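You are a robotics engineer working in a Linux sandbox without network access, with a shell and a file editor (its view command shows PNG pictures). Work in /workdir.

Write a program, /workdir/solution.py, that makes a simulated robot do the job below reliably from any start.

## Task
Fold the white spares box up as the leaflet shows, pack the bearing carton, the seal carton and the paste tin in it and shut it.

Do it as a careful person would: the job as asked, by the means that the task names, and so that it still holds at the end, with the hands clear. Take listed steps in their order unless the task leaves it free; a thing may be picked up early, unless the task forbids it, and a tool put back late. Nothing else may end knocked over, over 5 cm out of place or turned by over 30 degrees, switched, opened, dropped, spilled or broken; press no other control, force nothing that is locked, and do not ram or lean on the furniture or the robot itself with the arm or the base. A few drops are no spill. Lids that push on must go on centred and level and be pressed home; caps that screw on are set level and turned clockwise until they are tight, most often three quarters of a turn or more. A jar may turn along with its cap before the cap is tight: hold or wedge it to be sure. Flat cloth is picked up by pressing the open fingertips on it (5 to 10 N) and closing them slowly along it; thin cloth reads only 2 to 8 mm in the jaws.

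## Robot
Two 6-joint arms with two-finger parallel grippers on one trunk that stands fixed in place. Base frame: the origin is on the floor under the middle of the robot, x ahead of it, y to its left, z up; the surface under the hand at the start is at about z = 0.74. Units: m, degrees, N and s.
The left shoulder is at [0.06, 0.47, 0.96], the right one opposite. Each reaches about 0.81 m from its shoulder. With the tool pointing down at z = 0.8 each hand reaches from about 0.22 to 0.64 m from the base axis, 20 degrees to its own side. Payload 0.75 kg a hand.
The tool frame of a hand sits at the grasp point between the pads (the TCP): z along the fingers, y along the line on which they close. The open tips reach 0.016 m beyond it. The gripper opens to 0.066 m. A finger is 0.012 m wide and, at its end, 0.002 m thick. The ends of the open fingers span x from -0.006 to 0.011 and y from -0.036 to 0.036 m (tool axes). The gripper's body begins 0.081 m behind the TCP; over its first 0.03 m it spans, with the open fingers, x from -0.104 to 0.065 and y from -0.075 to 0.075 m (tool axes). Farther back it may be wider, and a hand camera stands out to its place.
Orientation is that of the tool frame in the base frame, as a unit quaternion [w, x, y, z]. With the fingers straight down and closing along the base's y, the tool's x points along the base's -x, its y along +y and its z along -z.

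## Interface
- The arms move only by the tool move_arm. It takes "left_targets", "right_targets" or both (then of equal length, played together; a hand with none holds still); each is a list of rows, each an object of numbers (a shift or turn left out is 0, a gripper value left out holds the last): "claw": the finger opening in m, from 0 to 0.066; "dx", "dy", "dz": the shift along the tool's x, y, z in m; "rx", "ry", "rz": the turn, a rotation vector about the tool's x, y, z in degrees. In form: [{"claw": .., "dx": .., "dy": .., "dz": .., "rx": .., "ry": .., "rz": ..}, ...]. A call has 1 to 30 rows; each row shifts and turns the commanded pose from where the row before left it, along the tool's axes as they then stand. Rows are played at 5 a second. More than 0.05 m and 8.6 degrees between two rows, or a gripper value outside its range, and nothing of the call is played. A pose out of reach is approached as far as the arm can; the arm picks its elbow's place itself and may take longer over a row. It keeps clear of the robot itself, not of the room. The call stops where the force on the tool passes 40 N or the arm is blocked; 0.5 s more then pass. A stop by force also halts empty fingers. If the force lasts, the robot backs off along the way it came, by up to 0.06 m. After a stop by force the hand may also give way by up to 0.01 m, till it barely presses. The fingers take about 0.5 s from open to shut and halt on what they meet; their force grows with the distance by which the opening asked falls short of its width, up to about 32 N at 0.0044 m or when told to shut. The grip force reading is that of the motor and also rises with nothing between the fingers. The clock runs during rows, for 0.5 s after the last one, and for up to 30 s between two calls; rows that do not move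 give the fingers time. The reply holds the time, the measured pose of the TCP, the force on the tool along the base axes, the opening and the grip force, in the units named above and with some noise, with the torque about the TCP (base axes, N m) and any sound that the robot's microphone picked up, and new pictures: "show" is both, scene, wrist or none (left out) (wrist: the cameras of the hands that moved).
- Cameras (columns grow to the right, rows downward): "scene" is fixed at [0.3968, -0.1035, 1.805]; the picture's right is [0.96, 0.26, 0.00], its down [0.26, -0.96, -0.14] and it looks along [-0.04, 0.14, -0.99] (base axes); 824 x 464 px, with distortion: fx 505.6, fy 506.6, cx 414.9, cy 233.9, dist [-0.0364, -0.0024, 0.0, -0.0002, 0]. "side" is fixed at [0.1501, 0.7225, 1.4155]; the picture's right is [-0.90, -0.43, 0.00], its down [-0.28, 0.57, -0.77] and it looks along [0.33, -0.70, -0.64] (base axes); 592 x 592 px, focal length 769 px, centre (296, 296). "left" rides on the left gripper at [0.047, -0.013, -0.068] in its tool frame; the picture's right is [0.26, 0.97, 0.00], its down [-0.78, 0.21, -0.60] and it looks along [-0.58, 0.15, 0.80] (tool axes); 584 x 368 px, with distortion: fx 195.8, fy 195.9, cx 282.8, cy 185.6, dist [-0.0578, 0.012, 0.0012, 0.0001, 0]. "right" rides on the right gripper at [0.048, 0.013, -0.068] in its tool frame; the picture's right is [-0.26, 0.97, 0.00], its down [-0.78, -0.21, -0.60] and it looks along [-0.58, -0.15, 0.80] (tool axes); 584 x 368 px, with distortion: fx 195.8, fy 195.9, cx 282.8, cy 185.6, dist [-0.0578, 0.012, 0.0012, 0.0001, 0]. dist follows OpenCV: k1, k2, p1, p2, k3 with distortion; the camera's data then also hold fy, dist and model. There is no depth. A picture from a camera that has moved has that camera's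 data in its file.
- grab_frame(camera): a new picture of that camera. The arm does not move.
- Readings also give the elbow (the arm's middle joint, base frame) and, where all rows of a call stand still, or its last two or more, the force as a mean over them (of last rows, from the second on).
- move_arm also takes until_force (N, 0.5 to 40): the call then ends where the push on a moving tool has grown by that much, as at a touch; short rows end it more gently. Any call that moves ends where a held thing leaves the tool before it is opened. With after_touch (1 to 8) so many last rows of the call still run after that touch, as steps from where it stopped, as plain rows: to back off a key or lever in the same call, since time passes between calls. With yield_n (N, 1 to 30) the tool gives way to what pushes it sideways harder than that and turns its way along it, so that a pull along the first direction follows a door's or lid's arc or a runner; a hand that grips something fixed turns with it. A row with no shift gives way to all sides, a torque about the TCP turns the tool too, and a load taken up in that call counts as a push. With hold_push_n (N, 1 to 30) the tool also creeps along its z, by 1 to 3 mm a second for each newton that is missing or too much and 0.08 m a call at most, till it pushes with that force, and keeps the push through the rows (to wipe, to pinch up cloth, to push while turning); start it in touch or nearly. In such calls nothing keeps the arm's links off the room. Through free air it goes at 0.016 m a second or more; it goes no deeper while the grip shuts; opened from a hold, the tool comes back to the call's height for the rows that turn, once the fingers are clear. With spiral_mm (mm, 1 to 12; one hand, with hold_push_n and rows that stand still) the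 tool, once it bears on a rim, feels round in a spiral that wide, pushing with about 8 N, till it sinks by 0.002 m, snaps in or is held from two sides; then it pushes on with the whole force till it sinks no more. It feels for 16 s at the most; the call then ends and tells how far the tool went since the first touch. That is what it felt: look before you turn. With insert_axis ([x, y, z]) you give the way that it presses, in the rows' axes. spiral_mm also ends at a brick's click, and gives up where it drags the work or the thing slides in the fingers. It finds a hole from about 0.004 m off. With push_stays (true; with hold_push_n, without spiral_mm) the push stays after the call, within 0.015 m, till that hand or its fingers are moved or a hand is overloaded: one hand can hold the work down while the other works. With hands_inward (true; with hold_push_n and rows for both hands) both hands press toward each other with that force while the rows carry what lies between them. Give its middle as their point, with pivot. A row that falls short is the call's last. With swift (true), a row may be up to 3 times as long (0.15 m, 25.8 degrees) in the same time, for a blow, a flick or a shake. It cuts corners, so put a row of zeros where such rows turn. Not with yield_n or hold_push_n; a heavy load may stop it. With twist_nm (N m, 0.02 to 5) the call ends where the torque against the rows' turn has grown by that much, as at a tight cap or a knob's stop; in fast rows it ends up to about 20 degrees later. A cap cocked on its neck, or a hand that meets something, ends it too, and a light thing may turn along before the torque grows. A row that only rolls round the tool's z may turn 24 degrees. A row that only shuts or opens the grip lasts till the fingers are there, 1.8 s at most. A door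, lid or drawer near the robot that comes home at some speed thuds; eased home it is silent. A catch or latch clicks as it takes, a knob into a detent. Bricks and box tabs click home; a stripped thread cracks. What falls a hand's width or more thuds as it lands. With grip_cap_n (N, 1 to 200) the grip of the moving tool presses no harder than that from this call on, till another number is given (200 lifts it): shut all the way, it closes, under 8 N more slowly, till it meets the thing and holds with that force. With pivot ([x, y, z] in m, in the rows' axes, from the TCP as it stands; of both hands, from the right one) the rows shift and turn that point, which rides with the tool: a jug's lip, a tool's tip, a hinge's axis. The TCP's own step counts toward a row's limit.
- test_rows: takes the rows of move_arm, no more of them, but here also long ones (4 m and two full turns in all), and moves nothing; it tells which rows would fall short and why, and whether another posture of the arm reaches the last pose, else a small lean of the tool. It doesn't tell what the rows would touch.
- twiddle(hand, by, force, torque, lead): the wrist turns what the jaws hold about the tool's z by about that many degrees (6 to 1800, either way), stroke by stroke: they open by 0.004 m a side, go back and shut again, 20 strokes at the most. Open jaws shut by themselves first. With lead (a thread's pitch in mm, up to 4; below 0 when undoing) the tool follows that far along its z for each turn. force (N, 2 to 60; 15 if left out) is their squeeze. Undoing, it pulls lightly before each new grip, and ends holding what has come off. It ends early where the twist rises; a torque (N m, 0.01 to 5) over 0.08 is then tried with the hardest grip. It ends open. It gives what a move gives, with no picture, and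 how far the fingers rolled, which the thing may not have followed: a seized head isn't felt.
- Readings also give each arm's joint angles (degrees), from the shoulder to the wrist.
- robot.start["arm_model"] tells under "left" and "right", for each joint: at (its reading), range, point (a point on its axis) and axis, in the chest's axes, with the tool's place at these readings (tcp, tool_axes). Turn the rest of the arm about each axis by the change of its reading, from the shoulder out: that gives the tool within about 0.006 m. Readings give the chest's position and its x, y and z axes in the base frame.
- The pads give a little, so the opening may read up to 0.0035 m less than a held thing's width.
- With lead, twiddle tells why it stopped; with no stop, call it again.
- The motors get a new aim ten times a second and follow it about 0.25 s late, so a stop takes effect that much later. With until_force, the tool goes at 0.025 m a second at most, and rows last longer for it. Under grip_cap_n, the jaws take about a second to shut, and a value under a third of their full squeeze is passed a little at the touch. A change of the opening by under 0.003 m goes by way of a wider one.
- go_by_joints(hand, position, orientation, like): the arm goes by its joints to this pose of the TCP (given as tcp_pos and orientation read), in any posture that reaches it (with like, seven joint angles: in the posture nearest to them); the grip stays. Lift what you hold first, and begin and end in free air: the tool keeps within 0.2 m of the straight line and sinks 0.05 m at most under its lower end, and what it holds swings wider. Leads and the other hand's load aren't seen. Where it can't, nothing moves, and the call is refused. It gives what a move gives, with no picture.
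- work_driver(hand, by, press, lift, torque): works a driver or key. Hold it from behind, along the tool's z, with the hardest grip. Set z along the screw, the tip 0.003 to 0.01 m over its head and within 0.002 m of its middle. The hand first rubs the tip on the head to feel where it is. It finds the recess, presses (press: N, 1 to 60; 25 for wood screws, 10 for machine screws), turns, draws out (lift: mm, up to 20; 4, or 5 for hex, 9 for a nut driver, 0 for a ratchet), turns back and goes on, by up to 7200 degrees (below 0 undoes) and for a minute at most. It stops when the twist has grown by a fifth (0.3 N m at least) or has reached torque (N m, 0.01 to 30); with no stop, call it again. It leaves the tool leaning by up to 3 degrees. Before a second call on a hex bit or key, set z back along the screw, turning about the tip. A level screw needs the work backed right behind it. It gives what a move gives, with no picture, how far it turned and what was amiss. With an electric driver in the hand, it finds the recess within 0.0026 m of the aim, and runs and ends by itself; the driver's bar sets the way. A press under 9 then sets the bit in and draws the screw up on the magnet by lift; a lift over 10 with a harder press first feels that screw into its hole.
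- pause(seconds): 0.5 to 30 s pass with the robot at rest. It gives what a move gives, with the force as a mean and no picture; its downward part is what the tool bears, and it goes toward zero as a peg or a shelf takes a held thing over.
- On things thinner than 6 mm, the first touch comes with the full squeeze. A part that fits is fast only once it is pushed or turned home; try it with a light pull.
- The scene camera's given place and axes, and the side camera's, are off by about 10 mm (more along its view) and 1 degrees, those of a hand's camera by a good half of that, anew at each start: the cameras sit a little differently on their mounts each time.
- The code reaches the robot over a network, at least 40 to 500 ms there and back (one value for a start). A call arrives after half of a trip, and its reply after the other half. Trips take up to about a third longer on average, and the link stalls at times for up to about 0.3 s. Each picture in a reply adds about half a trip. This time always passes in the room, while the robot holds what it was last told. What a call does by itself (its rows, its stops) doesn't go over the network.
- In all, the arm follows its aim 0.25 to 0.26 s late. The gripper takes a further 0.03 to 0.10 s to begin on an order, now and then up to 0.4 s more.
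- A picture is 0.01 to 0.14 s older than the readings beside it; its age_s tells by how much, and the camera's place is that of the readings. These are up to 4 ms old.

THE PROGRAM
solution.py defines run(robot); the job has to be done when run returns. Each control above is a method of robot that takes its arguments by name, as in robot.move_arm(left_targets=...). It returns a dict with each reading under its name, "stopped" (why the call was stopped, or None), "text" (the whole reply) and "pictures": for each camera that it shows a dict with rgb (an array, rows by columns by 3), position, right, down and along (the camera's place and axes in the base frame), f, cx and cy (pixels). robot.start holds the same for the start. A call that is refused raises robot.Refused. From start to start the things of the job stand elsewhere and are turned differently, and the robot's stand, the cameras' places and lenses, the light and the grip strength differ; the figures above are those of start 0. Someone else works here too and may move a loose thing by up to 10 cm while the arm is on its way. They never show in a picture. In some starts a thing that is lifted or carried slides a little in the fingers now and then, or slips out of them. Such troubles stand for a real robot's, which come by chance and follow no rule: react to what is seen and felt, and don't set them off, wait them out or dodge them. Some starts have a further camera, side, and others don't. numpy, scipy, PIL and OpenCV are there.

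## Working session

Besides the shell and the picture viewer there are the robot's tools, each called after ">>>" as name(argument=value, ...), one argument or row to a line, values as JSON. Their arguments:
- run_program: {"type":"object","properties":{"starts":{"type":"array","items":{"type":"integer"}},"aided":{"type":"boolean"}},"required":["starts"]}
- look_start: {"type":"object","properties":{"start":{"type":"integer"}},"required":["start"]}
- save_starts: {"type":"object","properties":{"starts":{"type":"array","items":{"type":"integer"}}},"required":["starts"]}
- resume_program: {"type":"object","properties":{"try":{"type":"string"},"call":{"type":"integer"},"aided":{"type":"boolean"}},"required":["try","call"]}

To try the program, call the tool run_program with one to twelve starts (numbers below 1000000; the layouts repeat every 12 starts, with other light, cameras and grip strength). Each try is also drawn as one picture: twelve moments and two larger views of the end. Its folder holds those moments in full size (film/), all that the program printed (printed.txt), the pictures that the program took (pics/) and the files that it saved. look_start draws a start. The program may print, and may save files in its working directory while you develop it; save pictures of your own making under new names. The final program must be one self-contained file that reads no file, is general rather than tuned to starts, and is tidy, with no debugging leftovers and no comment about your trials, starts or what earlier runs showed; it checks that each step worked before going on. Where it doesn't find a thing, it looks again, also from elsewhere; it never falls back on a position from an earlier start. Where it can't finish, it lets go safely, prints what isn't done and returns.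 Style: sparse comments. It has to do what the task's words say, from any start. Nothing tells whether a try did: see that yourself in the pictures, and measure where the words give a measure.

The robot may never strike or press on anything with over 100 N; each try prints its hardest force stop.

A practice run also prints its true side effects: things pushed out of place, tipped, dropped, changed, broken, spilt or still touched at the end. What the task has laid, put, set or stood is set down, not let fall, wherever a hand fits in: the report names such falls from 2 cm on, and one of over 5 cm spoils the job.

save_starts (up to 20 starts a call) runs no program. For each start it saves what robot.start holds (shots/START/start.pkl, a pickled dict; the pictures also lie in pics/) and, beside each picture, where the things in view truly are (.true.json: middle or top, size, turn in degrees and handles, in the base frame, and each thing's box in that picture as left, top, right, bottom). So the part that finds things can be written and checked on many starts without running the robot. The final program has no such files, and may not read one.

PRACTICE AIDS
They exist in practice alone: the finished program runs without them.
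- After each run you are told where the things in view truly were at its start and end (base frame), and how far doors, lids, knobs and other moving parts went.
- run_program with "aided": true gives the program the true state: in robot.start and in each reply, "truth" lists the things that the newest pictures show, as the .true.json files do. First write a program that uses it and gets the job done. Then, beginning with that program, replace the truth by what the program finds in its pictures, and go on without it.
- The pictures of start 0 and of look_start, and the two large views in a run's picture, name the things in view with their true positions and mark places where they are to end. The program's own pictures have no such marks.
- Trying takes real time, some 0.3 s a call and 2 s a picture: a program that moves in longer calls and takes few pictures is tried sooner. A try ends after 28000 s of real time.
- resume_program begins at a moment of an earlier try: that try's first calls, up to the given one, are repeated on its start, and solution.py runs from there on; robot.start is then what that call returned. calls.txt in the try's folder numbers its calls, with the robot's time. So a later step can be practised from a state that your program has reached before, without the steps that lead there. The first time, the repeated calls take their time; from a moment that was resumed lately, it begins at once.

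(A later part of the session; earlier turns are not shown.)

```bash
cd /workdir && cat src/h_pack.py src/cc_scene.py
```

```text
# ---------------------------------------------------------------- the spares

BERTHS = np.array([(0, -36, 0), (-35, 19, 0), (37, 21, 0)]) * MM
TRAY_AND_LID = np.array([(-90, -370, 0), (90, -370, 0), (90, 100, 0), (-90, 100, 0)]) * MM


class Packer(Closer):
    def in_box(self, place):
        x, y, _ = carry(inv(on_table(self.place)), np.r_[place[:2], TABLE]) / MM
        return abs(x) < 75 and -70 < y < 65

    def stretch(self, place):
        return min(norm(place[:2] - shoulder(arm.hand)[:2]) for arm in self.arms if arm.ready)

    def spot(self, item, picture, middle, reach):
        def convincing(least):
            expected = item.place is not None and norm((place - item.place)[:2]) < .008
            return score > least - .2 * expected

        score, place = item.sight(picture, self.table, middle, reach, on_card=False)
        card = np.float32(blank_outline(self.place)[:, :2])
        if cv2.pointPolygonTest(card, tuple(map(float, middle[:2])), True) > -reach:
            other, there = item.sight(picture, self.table, middle, reach, on_card=True)
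            if other > score:
                score, place = other, there
        self.trace('see', None, item.name, score, place)
        seen = convincing(.62 if reach > .04 else .55)
        if not seen and item.carried and reach < .2:
            score, place = item.sight_underside(picture, middle, reach)
            self.trace('see', None, item.name, -score, place)
            seen = convincing(.75)
        if seen:
            item.place, item.packed = place, self.in_box(place)
        return seen

    def find(self, item):
        """Looks for a spare where it was last seen, then all over the table."""
        def close_look(place, reach):
            try:
                return self.spot(item, self.view(np.r_[place[:2], TABLE + .02], far=.17 + reach), place, reach)
            except OutOfReach:
                return False

        if item.place is not None and close_look(item.place, .11):
            return
        self.withdraw()
        if self.spot(item, self.scene(), self.place, .6) and close_look(item.place, .05):
            return
        for y in (0, .3, .15, -.2, -.45):
            for x in (-.08, .12):
                if close_look(carry(on_table(self.place), [x, y, 0]), .13) and close_look(item.place, .04):
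                    return
        item.place = None
        raise Failed(f'the {item.name} is nowhere to be seen')

    def ways_to_take(self, item, goals, level, **angles):
        """The best grasp together with the best of the goals (x, y, yaw, cost)."""
        def grasps(lean):
            for more, roll, play in product(range(0, 360, 20 if item.is_round else 90), (0, 180), (.022, .012)):
                R, width = aim(np.degrees(item.place[2]) + more, lean, roll), item.size[0 if more % 180 else 1]
                tip = np.r_[item.place[:2] + .007 * R[:2, 2],
                            TABLE + CARD * item.packed + .0035 + .005 * heading(lean)[1]]
                yield Plan(.3 * lean - 900 * play + 30 * (width > item.size[1]),
                           [Step(pose(R, tip), min(WIDE, width + play))], width)

        found, card, self.wanted = [], self.card(**angles), item
        walls = [s for s in card if s[0][2, 3] > TABLE + CARD]
        for arm in self.arms:
            plans = []
            for lean in range(0, 49, 8) if arm.ready else ():
                for grasp, (*goal, cost) in product(self.rank(arm, list(grasps(lean)), card, walls)[:4], goals):
                    T = pose(p=level * UP) @ on_table(goal) @ inv(on_table(item.place)) @ grasp.steps[0].pose
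                    plans.append(Plan(grasp.cost + cost + abs(wrap(goal[2] - item.place[2])),
                                      [Step(T, min(WIDE, grasp.detail + .011))],
                                      (grasp.steps[0], grasp.detail, np.array(goal))))
            found += self.rank(arm, plans, card, walls)[:1]
        self.wanted = None
        if not found:
            raise OutOfReach(f'no arm can take the {item.name} there')
        plan = min(found, key=lambda p: p.cost)
        return plan.arm, plan.steps[0], *plan.detail

    def ferry(self, arm, item, end):
        """Carries a spare across, round what is tall and no higher than it has to."""
        start, blocks = arm.step, self.room() + self.card()
        foot = carry(inv(start.pose) @ on_table(item.place), item.foot())
        a, b, chord = arm.joints(start.pose), arm.joints(end.pose), (end.pose - start.pose)[:3, 3]
        heights, ways = np.arange(.01, .25, .01), []
        for bulge in (0, .07, -.07, .14, -.14, .21, -.21):
            shares = np.linspace(0, 1, int(max((norm(chord) + 2 * abs(bulge)) / .008, np.abs(b - a).max() / .08)) + 2)
            aside = bulge * unit(np.cross(chord, UP))
            way = np.array([pose(arm.true(a + s * (b - a))[:3, :3],
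                                 start.pose[:3, 3] + s * chord + np.sin(np.pi * s) * aside)
                            for s in shares])
            spheres = balls(arm, way, np.full(len(way), arm.opening))[1]
            feet = np.array([carry(T, foot) for T in way])
            tight = np.array([np.minimum((distance(spheres + h * UP, blocks) - RADII).min(1) + .012,
                                         distance(feet + h * UP, blocks).min(1)) < .014 for h in heights])
            lifts = maximum_filter1d(np.maximum((tight.T * heights).max(1) + .01, .02), 7)
            steps = [Step(T, 0.).raised(lift) for T, lift in zip(way, lifts)]
            beyond = sum(not arm.reaches(step.pose) for step in steps) + (self.table.inside(way[:, :3, 3]) < .02).sum()
            ways.append((lifts.max() + lifts.mean() + .15 * abs(bulge) + .02 * beyond, steps))
        self.move(arm, min(ways, key=lambda w: w[0])[1], pace=.009)

    def take(self, item, goals, level=0.):
        self.find(item)
        arm, end, grasp, width, goal = self.ways_to_take(item, goals, level)
        self.wanted = item
        self.trace(item.name, arm, item.place * [1000, 1000, 57.3], goal * [1000, 1000, 57.3], np.degrees(np.arccos(-grasp.pose[2, 2])))
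        self.park(self.other(arm))
        self.travel(arm, grasp.raised(.035))
        was = item.place
        if not self.spot(item, self.glance(arm), was, .03) or norm((item.place - was)[:2]) > .008 or (
                not item.is_round and abs(np.sin(item.place[2] - was[2])) > .15):
            raise Stopped(f'the {item.name} is not where it was')
        grasp = grasp.shifted(np.r_[(item.place - was)[:2], 0])
        self.track(arm, [grasp])
        self.grip(arm, 0., grip_cap_n=200)
        self.trace(item.name, arm)
        if abs(arm.opening - width + .001) > .005:
            raise Stopped(f'the {item.name} is not in the fingers')
        self.carrying, item.carried = arm, True
        try:
            self.ferry(arm, item, end)
            if arm.opening < width - .008:
                raise Stopped(f'the {item.name} slipped out')
            self.track(arm, [end.opened(0.).raised(-.001)], pace=.005)
        except Stopped:
            item.place = np.r_[arm.tip[:2, 3], 0]
            raise
        self.trace(item.name, arm)
        self.carrying, self.wanted, item.place = None, None, goal
        self.grip(arm, end.claw)
        self.move(arm, [end.raised(.08)], pace=.008)

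    def put_aside(self, item, used, box, handy):
        """Sets a spare down off the used part of the table, at best this near to a shoulder and not behind the lid."""
        def reach(arm):
            way, lid = ((p - shoulder(arm.hand))[..., :2] for p in (spots, carry(on_table(box), [0, -.14, 0])))
            behind = norm(way * np.minimum(1, dot(way, lid) / dot(way, way)) - lid, axis=1) < .13
            return norm(way, axis=1) + .15 * behind

        spots = np.array([(x, y, TABLE + .01) for x, y in product(XS[::4], YS[::4])
                          if x > .25 and self.stretch((x, y)) < .69])
        others = [i.block() for i in self.items if i is not item and i.place is not None]
        room = np.min([read_map(away_from(used), spots) - .045, self.table.inside(spots) - .04,
                       self.table.clear(spots) - .04, distance(spots, others + self.table.boards) - .045], 0)
        cost = (30 * norm(spots[:, :2] - item.place[:2], axis=1) + 600 * np.maximum(0, .025 - room)
                + 500 * np.maximum(0, np.abs(spots[:, 1]) - .64)
                + 200 * np.maximum(0, np.min([reach(arm) for arm in self.arms if arm.ready], 0) - handy))
        best = [k for k in np.argsort(cost) if room[k] > 0][:80]
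        self.take(item, [(*spots[k, :2], item.place[2] + yaw, cost[k]) for k in best
                         for yaw in np.radians(range(0, 360, 30))])
        self.find(item)

    def fetch(self, item):
        self.put_aside(item, covered(cells(carry(on_table(self.place), TRAY_AND_LID))), self.place, .45)

    def berths(self, item):
        others = [i.block() for i in self.items if i is not item and i.packed]
        goals = [(x + u, y + v, self.place[2] + np.radians(yaw), np.hypot(u, v) / MM + 25 * k)
                 for k, (x, y, _) in enumerate(carry(on_table(self.place), BERTHS))
                 for u, v in product((-.005, 0, .005), repeat=2)
                 for yaw in range(0, 360, 30 if item.is_round else 90)]
        return [goal for goal in goals if distance(carry(on_table(goal), item.foot()) + .01 * UP, others).min() > .004]

    def handy(self, item):
        """Whether a spare can be packed once the lid stands up."""
        try:
            return item.place is not None and self.stretch(item.place) < .66 and all(
                self.ways_to_take(item, self.berths(item), CARD, back=back, lid=38) for back in (28, 48))
        except OutOfReach:
            return False

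    def pack(self, item):
        try:
            self.take(item, self.berths(item), CARD)
        except OutOfReach:
            return self.fetch(item)
        self.find(item)


# ---------------------------------------------------------------- the table and what lies on it

CELL = .004
XS, YS = np.arange(0, 1.1, CELL), np.arange(-.95, .8, CELL)
WHITE, WOOD = np.array([220, 217, 210]), np.array([170, 145, 112])


def tint(rgb):
    level = np.log(rgb + 5)
    return level[..., :2] - level[..., 1:]


def features(rgb):
    return np.dstack([tint(rgb), .8 * np.log(rgb[..., 1] + 5)])


def disc(radius):
    return cv2.getStructuringElement(cv2.MORPH_ELLIPSE, (2 * radius + 1,) * 2)


def opened(mask):
    return cv2.morphologyEx(mask.astype(np.uint8), cv2.MORPH_OPEN, disc(2)) > 0


def patches(mask, least):
    count, labels, stats, _ = cv2.connectedComponentsWithStats(mask.astype(np.uint8))
    return [labels == k for k in range(1, count) if stats[k, cv2.CC_STAT_AREA] >= least]


def hull(mask):
    return cv2.convexHull(cv2.findNonZero(mask.astype(np.uint8)))[:, 0]


def cells(points):
    return (np.asarray(points)[..., :2] - [XS[0], YS[0]]) / CELL


def read_map(values, points):
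    return map_coordinates(values, np.moveaxis(cells(points), -1, 0)[::-1], order=1, mode='nearest')


def covered(polygon):
    return cv2.fillPoly(np.zeros((len(YS), len(XS)), np.uint8), [np.int32(np.round(polygon))], 1) > 0


def away_from(mask):
    return cv2.distanceTransform((~mask).astype(np.uint8), cv2.DIST_L2, 5) * CELL


def blank_outline(place):
    return carry(on_table(place), np.pad(mirrored(OUTLINE), ((0, 0), (0, 1))) * MM)


class Tabletop:
    """Where the table is and where it is bare, from pictures with the dark arms in different places."""

    def __init__(self, pictures, place):
        view = np.max([picture.from_above(XS, YS, TABLE) for picture in pictures], 0)
        colour, value = cv2.GaussianBlur(tint(view), (0, 0), 1.2), view.max(2)
        off_blank = away_from(covered(cells(blank_outline(place))))
        lit = value > .45 * np.median(value[off_blank == 0])
        levels = np.float32(np.dstack([colour * [1.3, 1], .25 * cv2.GaussianBlur(np.log(value + 5), (0, 0), .7)]))
        change = norm(cv2.morphologyEx(levels, cv2.MORPH_GRADIENT, disc(1)), axis=2)
        beside = lit & (off_blank > .016) & (off_blank < .04)
        even = lit & (off_blank > .004) & (change < max(.02, 2.2 * np.percentile(change[beside], 35)))
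        wood, white = np.median(colour[beside & even], 0), np.median(colour[lit & (off_blank == 0)], 0)
        parts = [p for p in patches(cv2.erode(even.astype(np.uint8), disc(2)), 50)
                 if (p & beside).any() and norm(np.median(colour[p & beside], 0) - wood) < .07]
        touching = np.array([(p & beside).sum() for p in parts])
        core = np.any(np.array(parts)[touching > .15 * touching.max()], 0)
        bare = away_from(core) < .015
        table = covered(hull(bare | (away_from(off_blank > 0) > .06)))
        self.depth = away_from(~table) - away_from(table)
        weights = cv2.GaussianBlur(np.dstack([levels, np.ones_like(value)]) * core[..., None], (0, 0), 12)
        plain = norm(levels - weights[..., :3] / (weights[..., 3:] + 1e-9), axis=2) < .06
        self.clutter = opened(~bare & ~plain & (off_blank > .02) & (self.depth > .015))
        pale = opened(lit & ~bare & (off_blank > .02) & (norm(colour - white, axis=2) < .17))
        rims = [sheet & (away_from(bare) < .016) & (self.depth > .02) for sheet in patches(pale, 1200)]
        rim = max(rims, key=lambda r: (r & (off_blank < .25)).sum(), default=np.zeros(1))
        self.boards = [self.board(rim, place)] if rim.sum() > 40 else []

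    @staticmethod
    def board(rim, place):
        """A block for the leaflet, which leans back from the edge that it stands on."""
        rim = np.argwhere(rim)[:, ::-1] * CELL + [XS[0], YS[0]]
        best = (0,)
        for a in np.arctan2(*place[1::-1]) + np.radians(np.arange(-45, 46)):
            depth, along = (rim @ rot('z', a)[:2, :2]).T
            foot = depth < np.percentile(depth, 3) + .012
            best = max(best, (foot.sum(), a, np.percentile(depth, 3), along[foot].min(), along[foot].max()))
        _, a, depth, low, high = best
        foot = pose(rot('z', a)) @ pose(rot('y', np.radians(25)), [depth, (low + high) / 2, TABLE])
        return foot @ pose(p=[.06, 0, .16]), np.array([.06, max(.21, .42 - (high - low) / 2), .17])

    def forget(self, item):
        self.clutter &= away_from(covered(cells(carry(on_table(item.place), item.ring())))) > .03

    def inside(self, points):
        return read_map(self.depth, points)

    def clear(self, points):
        return read_map(away_from(self.clutter) - away_from(~self.clutter), points)


class Item:
    """A thing to be packed, known by its size and its print."""

    def __init__(self, name, size, colour, is_round=False):
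        self.name, self.size, self.colour, self.is_round = name, np.array(size) * MM, np.array(colour), is_round
        self.place, self.packed, self.carried = None, False, False

    def ring(self, scale=1.):
        if self.is_round:
            ring = [(np.cos(a) / 2, np.sin(a) / 2, 0) for a in np.linspace(0, 2 * np.pi, 20, endpoint=False)]
        else:
            ring = [(-.5, -.5, 0), (.5, -.5, 0), (.5, .5, 0), (-.5, .5, 0)]
        return np.array(ring) * self.size * scale

    def foot(self):
        return np.concatenate([self.ring([x, y, 0]) for x, y in product((0, .5, 1), repeat=2)])

    def block(self):
        return on_table(self.place) @ pose(p=(CARD * self.packed + self.size[2] / 2) * UP), self.size / 2

    def likeness(self, yaw, foot, ground):
        """How it looks from above at 1.5 mm a pixel, when its foot seems shifted by so much."""
        def strip(length, width, offset):
            return (self.ring([length, width, 0]) + [0, offset * self.size[1], 0]) @ rot('z', yaw).T

        top, drawn = strip(1, 1, 0), np.full((168, 168, 3), .75 * ground, np.float32)
        if self.is_round:
            layers = ((np.r_[top, top + foot], .6 * ground), (top, WHITE), (strip(.87, .87, 0), self.colour),
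                      (strip(.6, .6, 0), .8 * self.colour + .2 * WHITE))
        else:
            layers = ((np.r_[top, top + foot], .6 * self.colour), (top, self.colour),
                      (strip(.88, .58, -.13), .92 * WHITE), (strip(.76, .18, -.04), .6 * WHITE),
                      (strip(.55, .12, .32), .7 * self.colour + .3 * WHITE))
        for points, colour in layers:
            corners = cv2.convexHull(np.int32((points[:, :2] * 2000 + 83.5) * 8))
            cv2.fillConvexPoly(drawn, corners, colour.tolist(), shift=3)
        return features(cv2.GaussianBlur(cv2.resize(drawn, (56, 56), interpolation=cv2.INTER_AREA), (0, 0), 1.2))

    def match(self, picture, x, y, z, ground, yaws):
        near = np.arange(-39.5, 40) * 1.5 * MM
        seen = features(cv2.GaussianBlur(picture.from_above(x + near, y + near, z), (0, 0), .9))
        sight, found = picture.pose[:3, 3] - [x, y, z - self.size[2]], []
        for yaw in [0.] if self.is_round else yaws:
            pattern = self.likeness(yaw, sight * self.size[2] / sight[2], ground)
            own = norm(pattern - pattern[0, 0], axis=2) > .001
            scores = cv2.matchTemplate(seen, pattern, cv2.TM_CCOEFF_NORMED, mask=np.uint8(own))
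            _, score, _, (u, v) = cv2.minMaxLoc(np.where(np.abs(scores) < 1, scores, 0))
            drawn, real = (f[own][:, :2] - f[own][:, :2].mean(0) for f in (pattern, seen[v:v + 56, u:u + 56]))
            vivid = (drawn * real).sum() / (drawn * drawn).sum()
            found.append((score - max(0, .3 - vivid), (x + near[u + 28] - .00075, y + near[v + 28] - .00075, yaw)))
        return max(found)

    def sight(self, picture, table, middle, reach, on_card=False):
        """The best match within reach of a point: its score and its place."""
        z, ground = TABLE + self.size[2] + CARD * on_card, WHITE * .85 if on_card else WOOD
        xs, ys = (np.arange(c - reach - .06, c + reach + .06, CELL) for c in middle[:2])
        view = picture.from_above(xs, ys, z)
        around = cv2.medianBlur(view.astype(np.uint8), 31).astype(np.float32)
        hue = unit(tint(self.colour) - tint(ground))
        along, across = np.moveaxis((tint(view) - tint(around)) @ [[hue[0], -hue[1]], [hue[1], hue[0]]], -1, 0)
        strength = np.clip(along - .4 * np.abs(across) - .08, 0, .6) * (np.minimum(view.max(2), around.max(2)) > 30)
        strength = cv2.morphologyEx(cv2.GaussianBlur(strength, (0, 0), 4), cv2.MORPH_TOPHAT, disc(14))
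        strength *= table.inside(np.stack(np.meshgrid(xs, ys), -1)) > -.02
        best = (0, (0, 0, 0))
        for _ in range(20):
            _, peak, _, (i, j) = cv2.minMaxLoc(strength[15:-15, 15:-15])
            cv2.circle(strength, (i + 15, j + 15), 11, 0, -1)
            if peak < .015 or best[0] > .72:
                break
            found = self.match(picture, xs[i + 15], ys[j + 15], z, ground, np.radians(range(0, 360, 15)))
            if found[0] > best[0] - .15:
                x, y, yaw = found[1]
                best = max(best, self.match(picture, x, y, z, ground, yaw + np.radians(np.arange(-12, 12.1, 1.5))))
        return best[0], np.array(best[1])

    def sight_underside(self, picture, middle, reach):
        """As sight, but for a plain face with a sharp edge all round: a spare that has fallen may lie on its print."""
        def shifted(points):
            return np.array([level[30 + j:j - 30, 30 + i:i - 30] for i, j in np.int32(np.round(points[:, :2] / cell))])

        cell, best = .0015, (-1,)
        xs, ys = (np.arange(c - reach - 30 * cell, c + reach + 30 * cell, cell) for c in middle[:2])
        view = picture.from_above(xs, ys, TABLE + self.size[2] + CARD / 2)
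        level = np.log(view[..., 2] + 20) if self.is_round else tint(view) @ unit(tint(self.colour) - tint(WOOD))
        lit = view[30:-30, 30:-30].max(2) > 50
        for yaw in [0.] if self.is_round else np.radians(range(0, 180, 4)):
            rim = self.ring() @ rot('z', yaw).T
            rim = np.linspace(rim, np.roll(rim, 1, 0), 2 + 20 // len(rim))[1:-1].reshape(-1, 3)
            edge = np.clip((shifted(rim - .003 * unit(rim)) - shifted(rim + .002 * unit(rim))) / .1, -1, 1).mean(0)
            face = shifted(np.r_[.25 * rim[::4], .5 * rim[::2], .8 * rim])
            _, score, _, (i, j) = cv2.minMaxLoc(cv2.blur(edge - 2 * face.std(0), (3, 3)) * lit)
            best = max(best, (score, xs[i + 30], ys[j + 30], yaw))
        return best[0], np.array(best[1:])


def spares():
    return [Item('bearing carton', (58, 34, 19), (55, 120, 80)), Item('seal carton', (56, 46, 18), (220, 125, 55)),
            Item('paste tin', (44, 44, 19), (55, 90, 140), True)]
```

```bash
cd /workdir && cat src/e_plan.py src/ee_watch.py src/d_move.py
```

```text
# ---------------------------------------------------------------- choosing ways

class Plan(NamedTuple):
    cost: float
    steps: list
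    detail: object = None
    arm: Arm = None
    balls: np.ndarray = None


def parked(hand):
    return np.radians([-5 * SIDE[hand], -15, 112, 0, 83, 0])


def withdrawn(hand):
    return np.radians([25 * SIDE[hand], -42, 125, 0, 97, 0])


def lookout(hand):
    return np.radians([-45 * SIDE[hand], 5, 74, 0, 101, 0])


def bearing(arm, point):
    return np.degrees(np.arctan2(*(point[:2] - shoulder(arm.hand)[:2])[::-1]))


def corner(R, claw, finger, point, toward=-UP):
    """The step that brings the leading corner of a fingertip (-1, 1, or 0 for either) to a point."""
    corners = np.array([(x, m * claw / 2, 0) for x in (-.005, .005) for m in ((finger,) if finger else (1, -1))]) @ R.T
    behind = (corners @ toward).max() - corners @ toward
    weights = np.exp(-behind / .0005)
    lead = weights @ (corners + behind[:, None] * toward) / weights.sum()
    return Step(pose(R, point - lead), claw, spot=lead @ R)


def apart(way, stands):
    """For each stand of one arm's spheres, the gap to the other arm's spheres all along its way."""
    way, points = way.reshape(-1, len(RADII), 3), stands.reshape(-1, 3)
    gaps = np.min([(cdist(points, spheres) - RADII).min(1) for spheres in way], 0)
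    return (gaps.reshape(stands.shape[:-1]) - RADII).min(-1)


class Planner(Body):
    def other(self, arm):
        return self.left if arm is self.right else self.right

    def card(self, but=(), **angles):
        return slabs(self.place, {**self.angles, **angles}, but)

    def room(self):
        deck = pose(p=[-.12, 0, .735]), np.array([.3, .7, .1])
        loose = [item.block() for item in self.items if item.place is not None and item is not self.wanted]
        return [deck] + self.table.boards + [(T, half - .007) for T, half in loose]

    def rank(self, arm, plans, card, card_for_fingers=()):
        """Those of the plans that the arm can follow without hitting anything, the best first."""
        if not plans:
            return []
        q, centres = balls(arm, np.array([[s.pose for s in p.steps] for p in plans]),
                           np.array([[s.claw for s in p.steps] for p in plans]))
        q[..., 1] += .04 * (centres[..., 0, 2] < TABLE + .015)
        slack = np.degrees(np.minimum(q - LOW, HIGH - q).min((1, 2)))
        bend = np.degrees(q[..., 4].min(1))
        leap = np.degrees(np.abs(np.diff(q, axis=1)).max((1, 2), initial=0))
        index = np.flatnonzero((slack > 0) & (bend > 14) & (leap < 70))
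        centres = centres[index]
        hand, fingers = centres[..., FINGERS:, :], centres[..., :FINGERS, :]
        gap = np.min([(distance(centres, self.room()) - RADII).min((1, 2)) - .008,
                      (hand[..., 2] - RADII[FINGERS:]).min((1, 2)) - TABLE - .004,
                      (distance(hand, card) - RADII[FINGERS:]).min((1, 2)),
                      (distance(fingers, card_for_fingers) - RADII[:FINGERS]).min((1, 2))], 0)
        cost = (np.array([plans[i].cost for i in index]) + 2 * np.maximum(0, 10 - slack[index])
                + np.maximum(0, 30 - bend[index]) + 1500 * np.maximum(0, .012 - gap))
        return [plans[index[k]]._replace(cost=cost[k], arm=arm, balls=centres[k])
                for k in np.argsort(cost) if gap[k] > 0]

    def holds(self, arm, spots):
        """Ways to press shut fingers on one of the spots (x, y, cost) of the box frame."""
        plans = []
        for x, y, cost in spots:
            point = carry(on_table(self.place), [x * MM, y * MM, CARD])
            azimuth, cost = bearing(arm, point), cost + 3000 * max(0, .03 - self.table.inside([point])[0])
            for lean, skew, roll in product((8, 22, 35, 46), range(-90, 91, 30), range(-135, 136, 45)):
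                step = corner(aim(azimuth + skew, lean, roll), 0., 0, point)
                plans.append(Plan(cost + .3 * lean + .02 * abs(roll), [step]))
        return plans

    def choose(self, what, plans, card, spots=(), swept=(), arms=None):
        """The best plan for either arm; with spots, also a hold for the other hand that is out of its way."""
        found = []
        for arm in arms or self.arms:
            ranked = self.rank(arm, plans, card) if arm.ready else []
            if not spots:
                found += [(plan.cost, plan, None) for plan in ranked[:1]]
            elif ranked and self.other(arm).ready:
                walls = [s for s in self.card() + list(swept) if s[0][2, 3] > TABLE + CARD]
                holds = self.rank(self.other(arm), self.holds(self.other(arm), spots), walls, walls)
                for plan in ranked[:4] if holds else ():
                    gaps = apart(plan.balls, np.array([hold.balls[0] for hold in holds]))
                    found += [(plan.cost + hold.cost + 1000 * max(0, .035 - gap), plan, hold)
                              for hold, gap in zip(holds, gaps) if gap > .015]
        if not found:
            raise OutOfReach(f'no arm can get at the {what}')
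        return min(found, key=lambda f: f[0])[1:]

    def travel(self, arm, step):
        """Up, across by the joints and down to the step, as low as leaves room."""
        if self.rehearsing:
            raise Rehearsed
        blocks, other = self.room() + self.card(), self.other(arm)
        standing = balls(other, other.tip, other.opening)[1]
        best = None
        for height in TABLE + np.array([.085, .12, .16, .2, .25]):
            a, b = (s.raised(max(0, height - s.pose[2, 3])) for s in (arm.step.pressing(0), step))
            if best and not (arm.reaches(a.pose) and arm.reaches(b.pose)):
                break
            way = np.array([arm.true(q) for q in np.linspace(arm.joints(a.pose), arm.joints(b.pose), 25)])
            centres = balls(arm, way, np.full(len(way), WIDE))[1]
            gap = min((distance(centres, blocks) - RADII).min(), apart(centres, standing),
                      (centres[..., 2] - RADII).min() - TABLE - .025)
            if best is None or gap > best[0] + .002:
                best = gap, a, b
            if gap > .025:
                break
        gap, a, b = best
        self.trace('gap', arm, gap)
        if a.pose[2, 3] > arm.step.pose[2, 3] + .003:
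            self.move(arm, [a])
        self.swing(arm, arm.joints(b.pose), step.claw)
        if b.pose[2, 3] > step.pose[2, 3]:
            self.move(arm, [step], pace=.012)

    def park(self, arm):
        if not arm.at_rest:
            self.travel(arm, Step(arm.true(parked(arm.hand)), WIDE))
            self.jump(arm, parked(arm.hand))
            arm.at_rest = True

    def withdraw(self):
        for arm in self.arms:
            self.park(arm)
            self.jump(arm, withdrawn(arm.hand))

    def set_down(self, arm):
        self.carrying = None
        if arm.opening > .015:
            with suppress(Stopped):
                self.move(arm, [Step(arm.tip, 0.).raised(TABLE + .005 - arm.tip[2, 3])], pace=.005, until_force=15)

    def back_off(self):
        """Lets go and draws both hands back along their fingers."""
        if self.carrying:
            self.set_down(self.carrying)
        self.wanted = None
        for arm in sorted(self.arms, key=lambda a: norm(a.step.push)):
            for slant in (.5, 2, 0) if not arm.at_rest else ():
                step = Step(arm.tip, min(WIDE, arm.opening + .02 * (arm.opening > .001)))
                away = step.shifted(.05 * unit(slant * UP - step.pose[:3, 2]))
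                with suppress(Stopped):
                    self.move(arm, [step] * 3 + [away], pace=.008, grip_cap_n=200)
                    break

    def leave(self):
        for act in (self.back_off, lambda: self.park(self.left), lambda: self.park(self.right)):
            with suppress(Failed, self.robot.Refused):
                act()

    def press(self, hold, force):
        step = hold.steps[0]
        self.travel(hold.arm, step.raised(.012))
        self.peek(hold.arm)
        self.move(hold.arm, [step.raised(-.001), step.raised(-.001).pressing(force)], pace=.005)

    def release(self, arm):
        step = arm.step.pressing(0)
        self.move(arm, [step, step.raised(.004), step.raised(.03)], easing=True)


# ---------------------------------------------------------------- watching

def near(a, b, within):
    return norm((a - b) * [1, 1, .15]) < within


class Watcher(Planner):
    def view(self, point, across=np.zeros(3), far=.19, earlier=()):
        """A picture of a point, if possible at right angles to `across` and from elsewhere than the earlier ones."""
        found, card = [], self.card()
        for arm in (a for a in self.arms if a.ready):
            plans, eye = [], arm.eye()[:3, 3]
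            ray = unit([.018, 0, 0] - eye)
            for lean, skew, roll, more in product(range(0, 41, 10), (-40, 0, 40), (0, -90, 90), (0, .04, .09)):
                R = aim(bearing(arm, point) + skew, lean, roll)
                sight = R @ ray
                cost = (.3 * lean + .03 * (abs(skew) + abs(roll)) + 250 * more
                        + 50 * (sight @ across + .2 * norm(across)) ** 2
                        + 60 * max(0, sight[2] + .7) + 6 * arm.at_rest + 20 * norm(point - shoulder(arm.hand))
                        + sum(80 * max(0, sight @ unit(point - p.pose[:3, 3]) - .6) for p in earlier))
                plans.append(Plan(cost, [Step(pose(R, point - R @ eye - (far + more) * sight), WIDE)]))
            found += self.rank(arm, plans, card, [(T, half + .025) for T, half in card])[:1]
        if not found:
            raise OutOfReach('no hand camera can get near enough')
        plan = min(found, key=lambda p: p.cost)
        self.park(self.other(plan.arm))
        self.travel(plan.arm, plan.steps[0])
        return self.glance(plan.arm)

    def spheres(self, *arms):
        return np.concatenate([np.c_[balls(arm, arm.tip, arm.opening)[1], RADII] for arm in arms])

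    def shot(self, camera, *placing):
        picture = self.look(camera).place(*placing)
        picture.tell_card(self.table, self.place)
        return picture

    def glance(self, arm):
        self.play({arm: [arm.step]})
        hiding = np.r_[self.spheres(self.other(arm)), self.spheres(arm)[:FINGERS]]
        return self.shot(arm.hand, arm.tip @ arm.eye(), (.006, .002), hiding)

    def scene(self):
        return self.shot('scene', self.scene_pose, (.0005, .0005), self.spheres(*self.arms))

    def locate(self, part):
        """Finds out where the box is now and how far this part of it is folded."""
        pictures = []
        for attempt in range(3):
            T = folded(self.place, self.angles)[part]
            middle = carry(T, np.r_[np.mean(PANELS[part][3], 0) * MM, 0])
            with suppress(OutOfReach):
                if part in ('floor', 'lid', 'front'):
                    pictures.append(self.view(middle, far=.26, earlier=pictures))
                else:
                    pictures.append(self.view(middle, T[:3, 2], earlier=pictures))
            for arm in self.arms:
                self.park(arm)
            if attempt:
                self.withdraw()
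            whole, points = self.measure([self.scene()] + pictures, part)
            if whole > .55 and points > 8:
                return
        if whole < .4:
            raise Failed('the box cannot be made out')

    def measure(self, pictures, part):
        """Tells how well the box's silhouette matches, and how many points of the part's outline were found."""
        place, angles = measure(pictures, self.place, self.angles, part)
        _, whole = seek_place(pictures[0], place, angles, .003, [0])
        share, sought = share_found(pictures, place, angles, family(part))
        if whole > .4:
            self.place, self.angles = place, angles
        return whole, share * sought * (share > .4)

    def stayed(self, picture):
        place, _ = fit_box([picture], self.place, self.angles, NAMED, {}, (8, 4, 2))
        if share_found([picture], place, self.angles, NAMED)[0] > .6 and near(place, self.place, .005):
            return True
        place, share = find_box(self.scene(), self.place, self.angles)
        return share < .5 or near(place, self.place, .009)

    def peek(self, arm):
        if not self.stayed(self.glance(arm)):
            raise Stopped('the box is not where it was')


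# ---------------------------------------------------------------- moving

def evenly(stations, pace):
    steps = []
    for a, b in zip(stations, stations[1:]):
        n = max(steps_between(a.pose, b.pose, pace, 3), int(abs(b.claw - a.claw) / .0031))
        steps += [a.toward(b, s).opened(a.claw + s * (b.claw - a.claw)) for s in np.arange(1, n + 1) / n]
    return steps


class Body:
    def __init__(self, robot):
        self.robot = robot
        self.left, self.right = self.arms = Arm('left'), Arm('right')
        self.clicks, self.carrying, self.rehearsing = 0, None, False
        self.note(robot.start)
        for arm in self.arms:
            arm.command = forward(arm.hand, arm.q)

    def note(self, reply):
        self.clicks += sum(line.count('click') for line in reply['text'].split('\n') if line.startswith('heard'))
        for arm in self.arms:
            arm.read(reply)
        return reply

    def go(self, arm):
        """Sets the commanded pose outright, whereas rows only shift it."""
        T = arm.command
        x, y, z, w = Rotation.from_matrix(T[:3, :3]).as_quat()
        like = np.degrees(inverse(arm.hand, T))
        like[[0, 3, 5]] *= -SIDE[arm.hand]
        reply = self.note(self.robot.go_by_joints(hand=arm.hand, position=T[:3, 3].tolist(),
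                                                  orientation=[float(v) for v in (w, x, y, z)],
                                                  like=np.insert(like, 2, 0).tolist()))
        return reply['stopped']

    def command_anew(self, arms):
        """Any stop makes the robot forget what both arms were told."""
        for _ in range(4):
            stopped = next(filter(None, (self.go(arm) for arm in arms)), None)
            if not stopped:
                return
            arms = sorted(self.arms, key=lambda arm: arm.at_rest)
        self.give_up(stopped)

    def jump(self, arm, q):
        arm.command = forward(arm.hand, q - drag(q)[0])
        self.command_anew([arm])
        arm.step, arm.way, arm.trim = Step(arm.true(q), arm.claw), np.zeros(6), np.zeros(6)

    def give_up(self, why):
        for arm in self.arms:
            if arm.at_rest:
                self.go(arm)
            else:
                arm.command = forward(arm.hand, arm.q - drag(arm.q)[0])
                arm.step, arm.way, arm.trim = Step(arm.tip, arm.claw), np.zeros(6), np.zeros(6)
        raise Stopped('an arm was ' + why.split(';')[0].split(' (the readings')[0])

    def send(self, aims, easing=False, **options):
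        """aims: for each row, the commanded pose and the opening of each arm that moves."""
        stops = 0
        while aims:
            targets = {arm.hand + '_targets': [arm.row_to(*a[arm]) for a in aims[:30]] for arm in aims[0]}
            stopped = self.note(self.robot.move_arm(**targets, **options))['stopped']
            if not stopped:
                aims = aims[30:]
                continue
            # Card that slides in the fingers ends a call, and so may friction as a push eases. Neither is a mishap.
            stops += 1
            if stops > 3 or self.carrying or not (easing or 'left the tool' in stopped):
                self.give_up(stopped)
            row = re.search(r'row (\d+)', stopped)
            aims = aims[min(int(row[1]) if row else 30, len(aims)) - 1:]
            for arm, (command, _) in aims[0].items():
                arm.command, arm.claw = command, -1
            self.command_anew(sorted(self.arms, key=lambda arm: arm.at_rest))

    def play(self, paths, **options):
        """paths: for each arm that moves, equally many steps."""
        poses = {arm: [arm.command] + arm.commands(steps) for arm, steps in paths.items()}
        aims = []
        for arm in paths:
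            arm.at_rest = False
        for k in range(len(next(iter(paths.values())))):
            n = max(steps_between(p[k], p[k + 1], .04, 7.5) for p in poses.values())
            aims += [{arm: (blend(p[k], p[k + 1], i / n), paths[arm][k].claw) for arm, p in poses.items()}
                     for i in range(1, n + 1)]
        self.send(aims, **options)

    def move(self, arm, stations, pace=.015, degrees=6, **options):
        """Straight lines through the stations."""
        steps = []
        for a, b in zip([arm.step] + stations, stations):
            n = steps_between(a.pose, b.pose, pace, degrees)
            steps += [a.toward(b, (k + 1) / n) for k in range(n)]
        self.play({arm: steps}, **options)

    def glide(self, arm, stations, pace=.004, **options):
        """As move, but the fingers open or shut evenly on the way."""
        self.play({arm: evenly([arm.step] + stations, pace)}, **options)

    def track(self, arm, stations, pace=.004):
        """As glide, but bit by bit, making up for what the joints lag."""
        steps = evenly([arm.step] + stations, pace)
        for k in range(0, len(steps), 4):
            self.play({arm: steps[k:k + 4]})
            arm.make_up(.7)
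        self.settle(arm, .002, 2)

    def swing(self, arm, q, claw):
        start = arm.joints(arm.step.pose)
        n = int(np.max(np.abs(q - start) / np.radians([4, 4, 5, 7, 7, 7]))) + 1
        self.play({arm: [Step(arm.true(start + (q - start) * (k + 1) / n), claw) for k in range(n)]})

    def settle(self, arm, within=.001, tries=3):
        for _ in range(tries):
            if norm((arm.tip - arm.step.pose)[:3, 3]) < within:
                break
            arm.make_up()
            self.play({arm: [arm.step]})

    def grip(self, arm, claw, **options):
        arm.claw, arm.step = -1, arm.step.opened(claw)
        self.send([{arm: (arm.command, claw)}], **options)

    def look(self, camera):
        return Picture(self.robot.grab_frame(camera=camera)['pictures'][camera])
```

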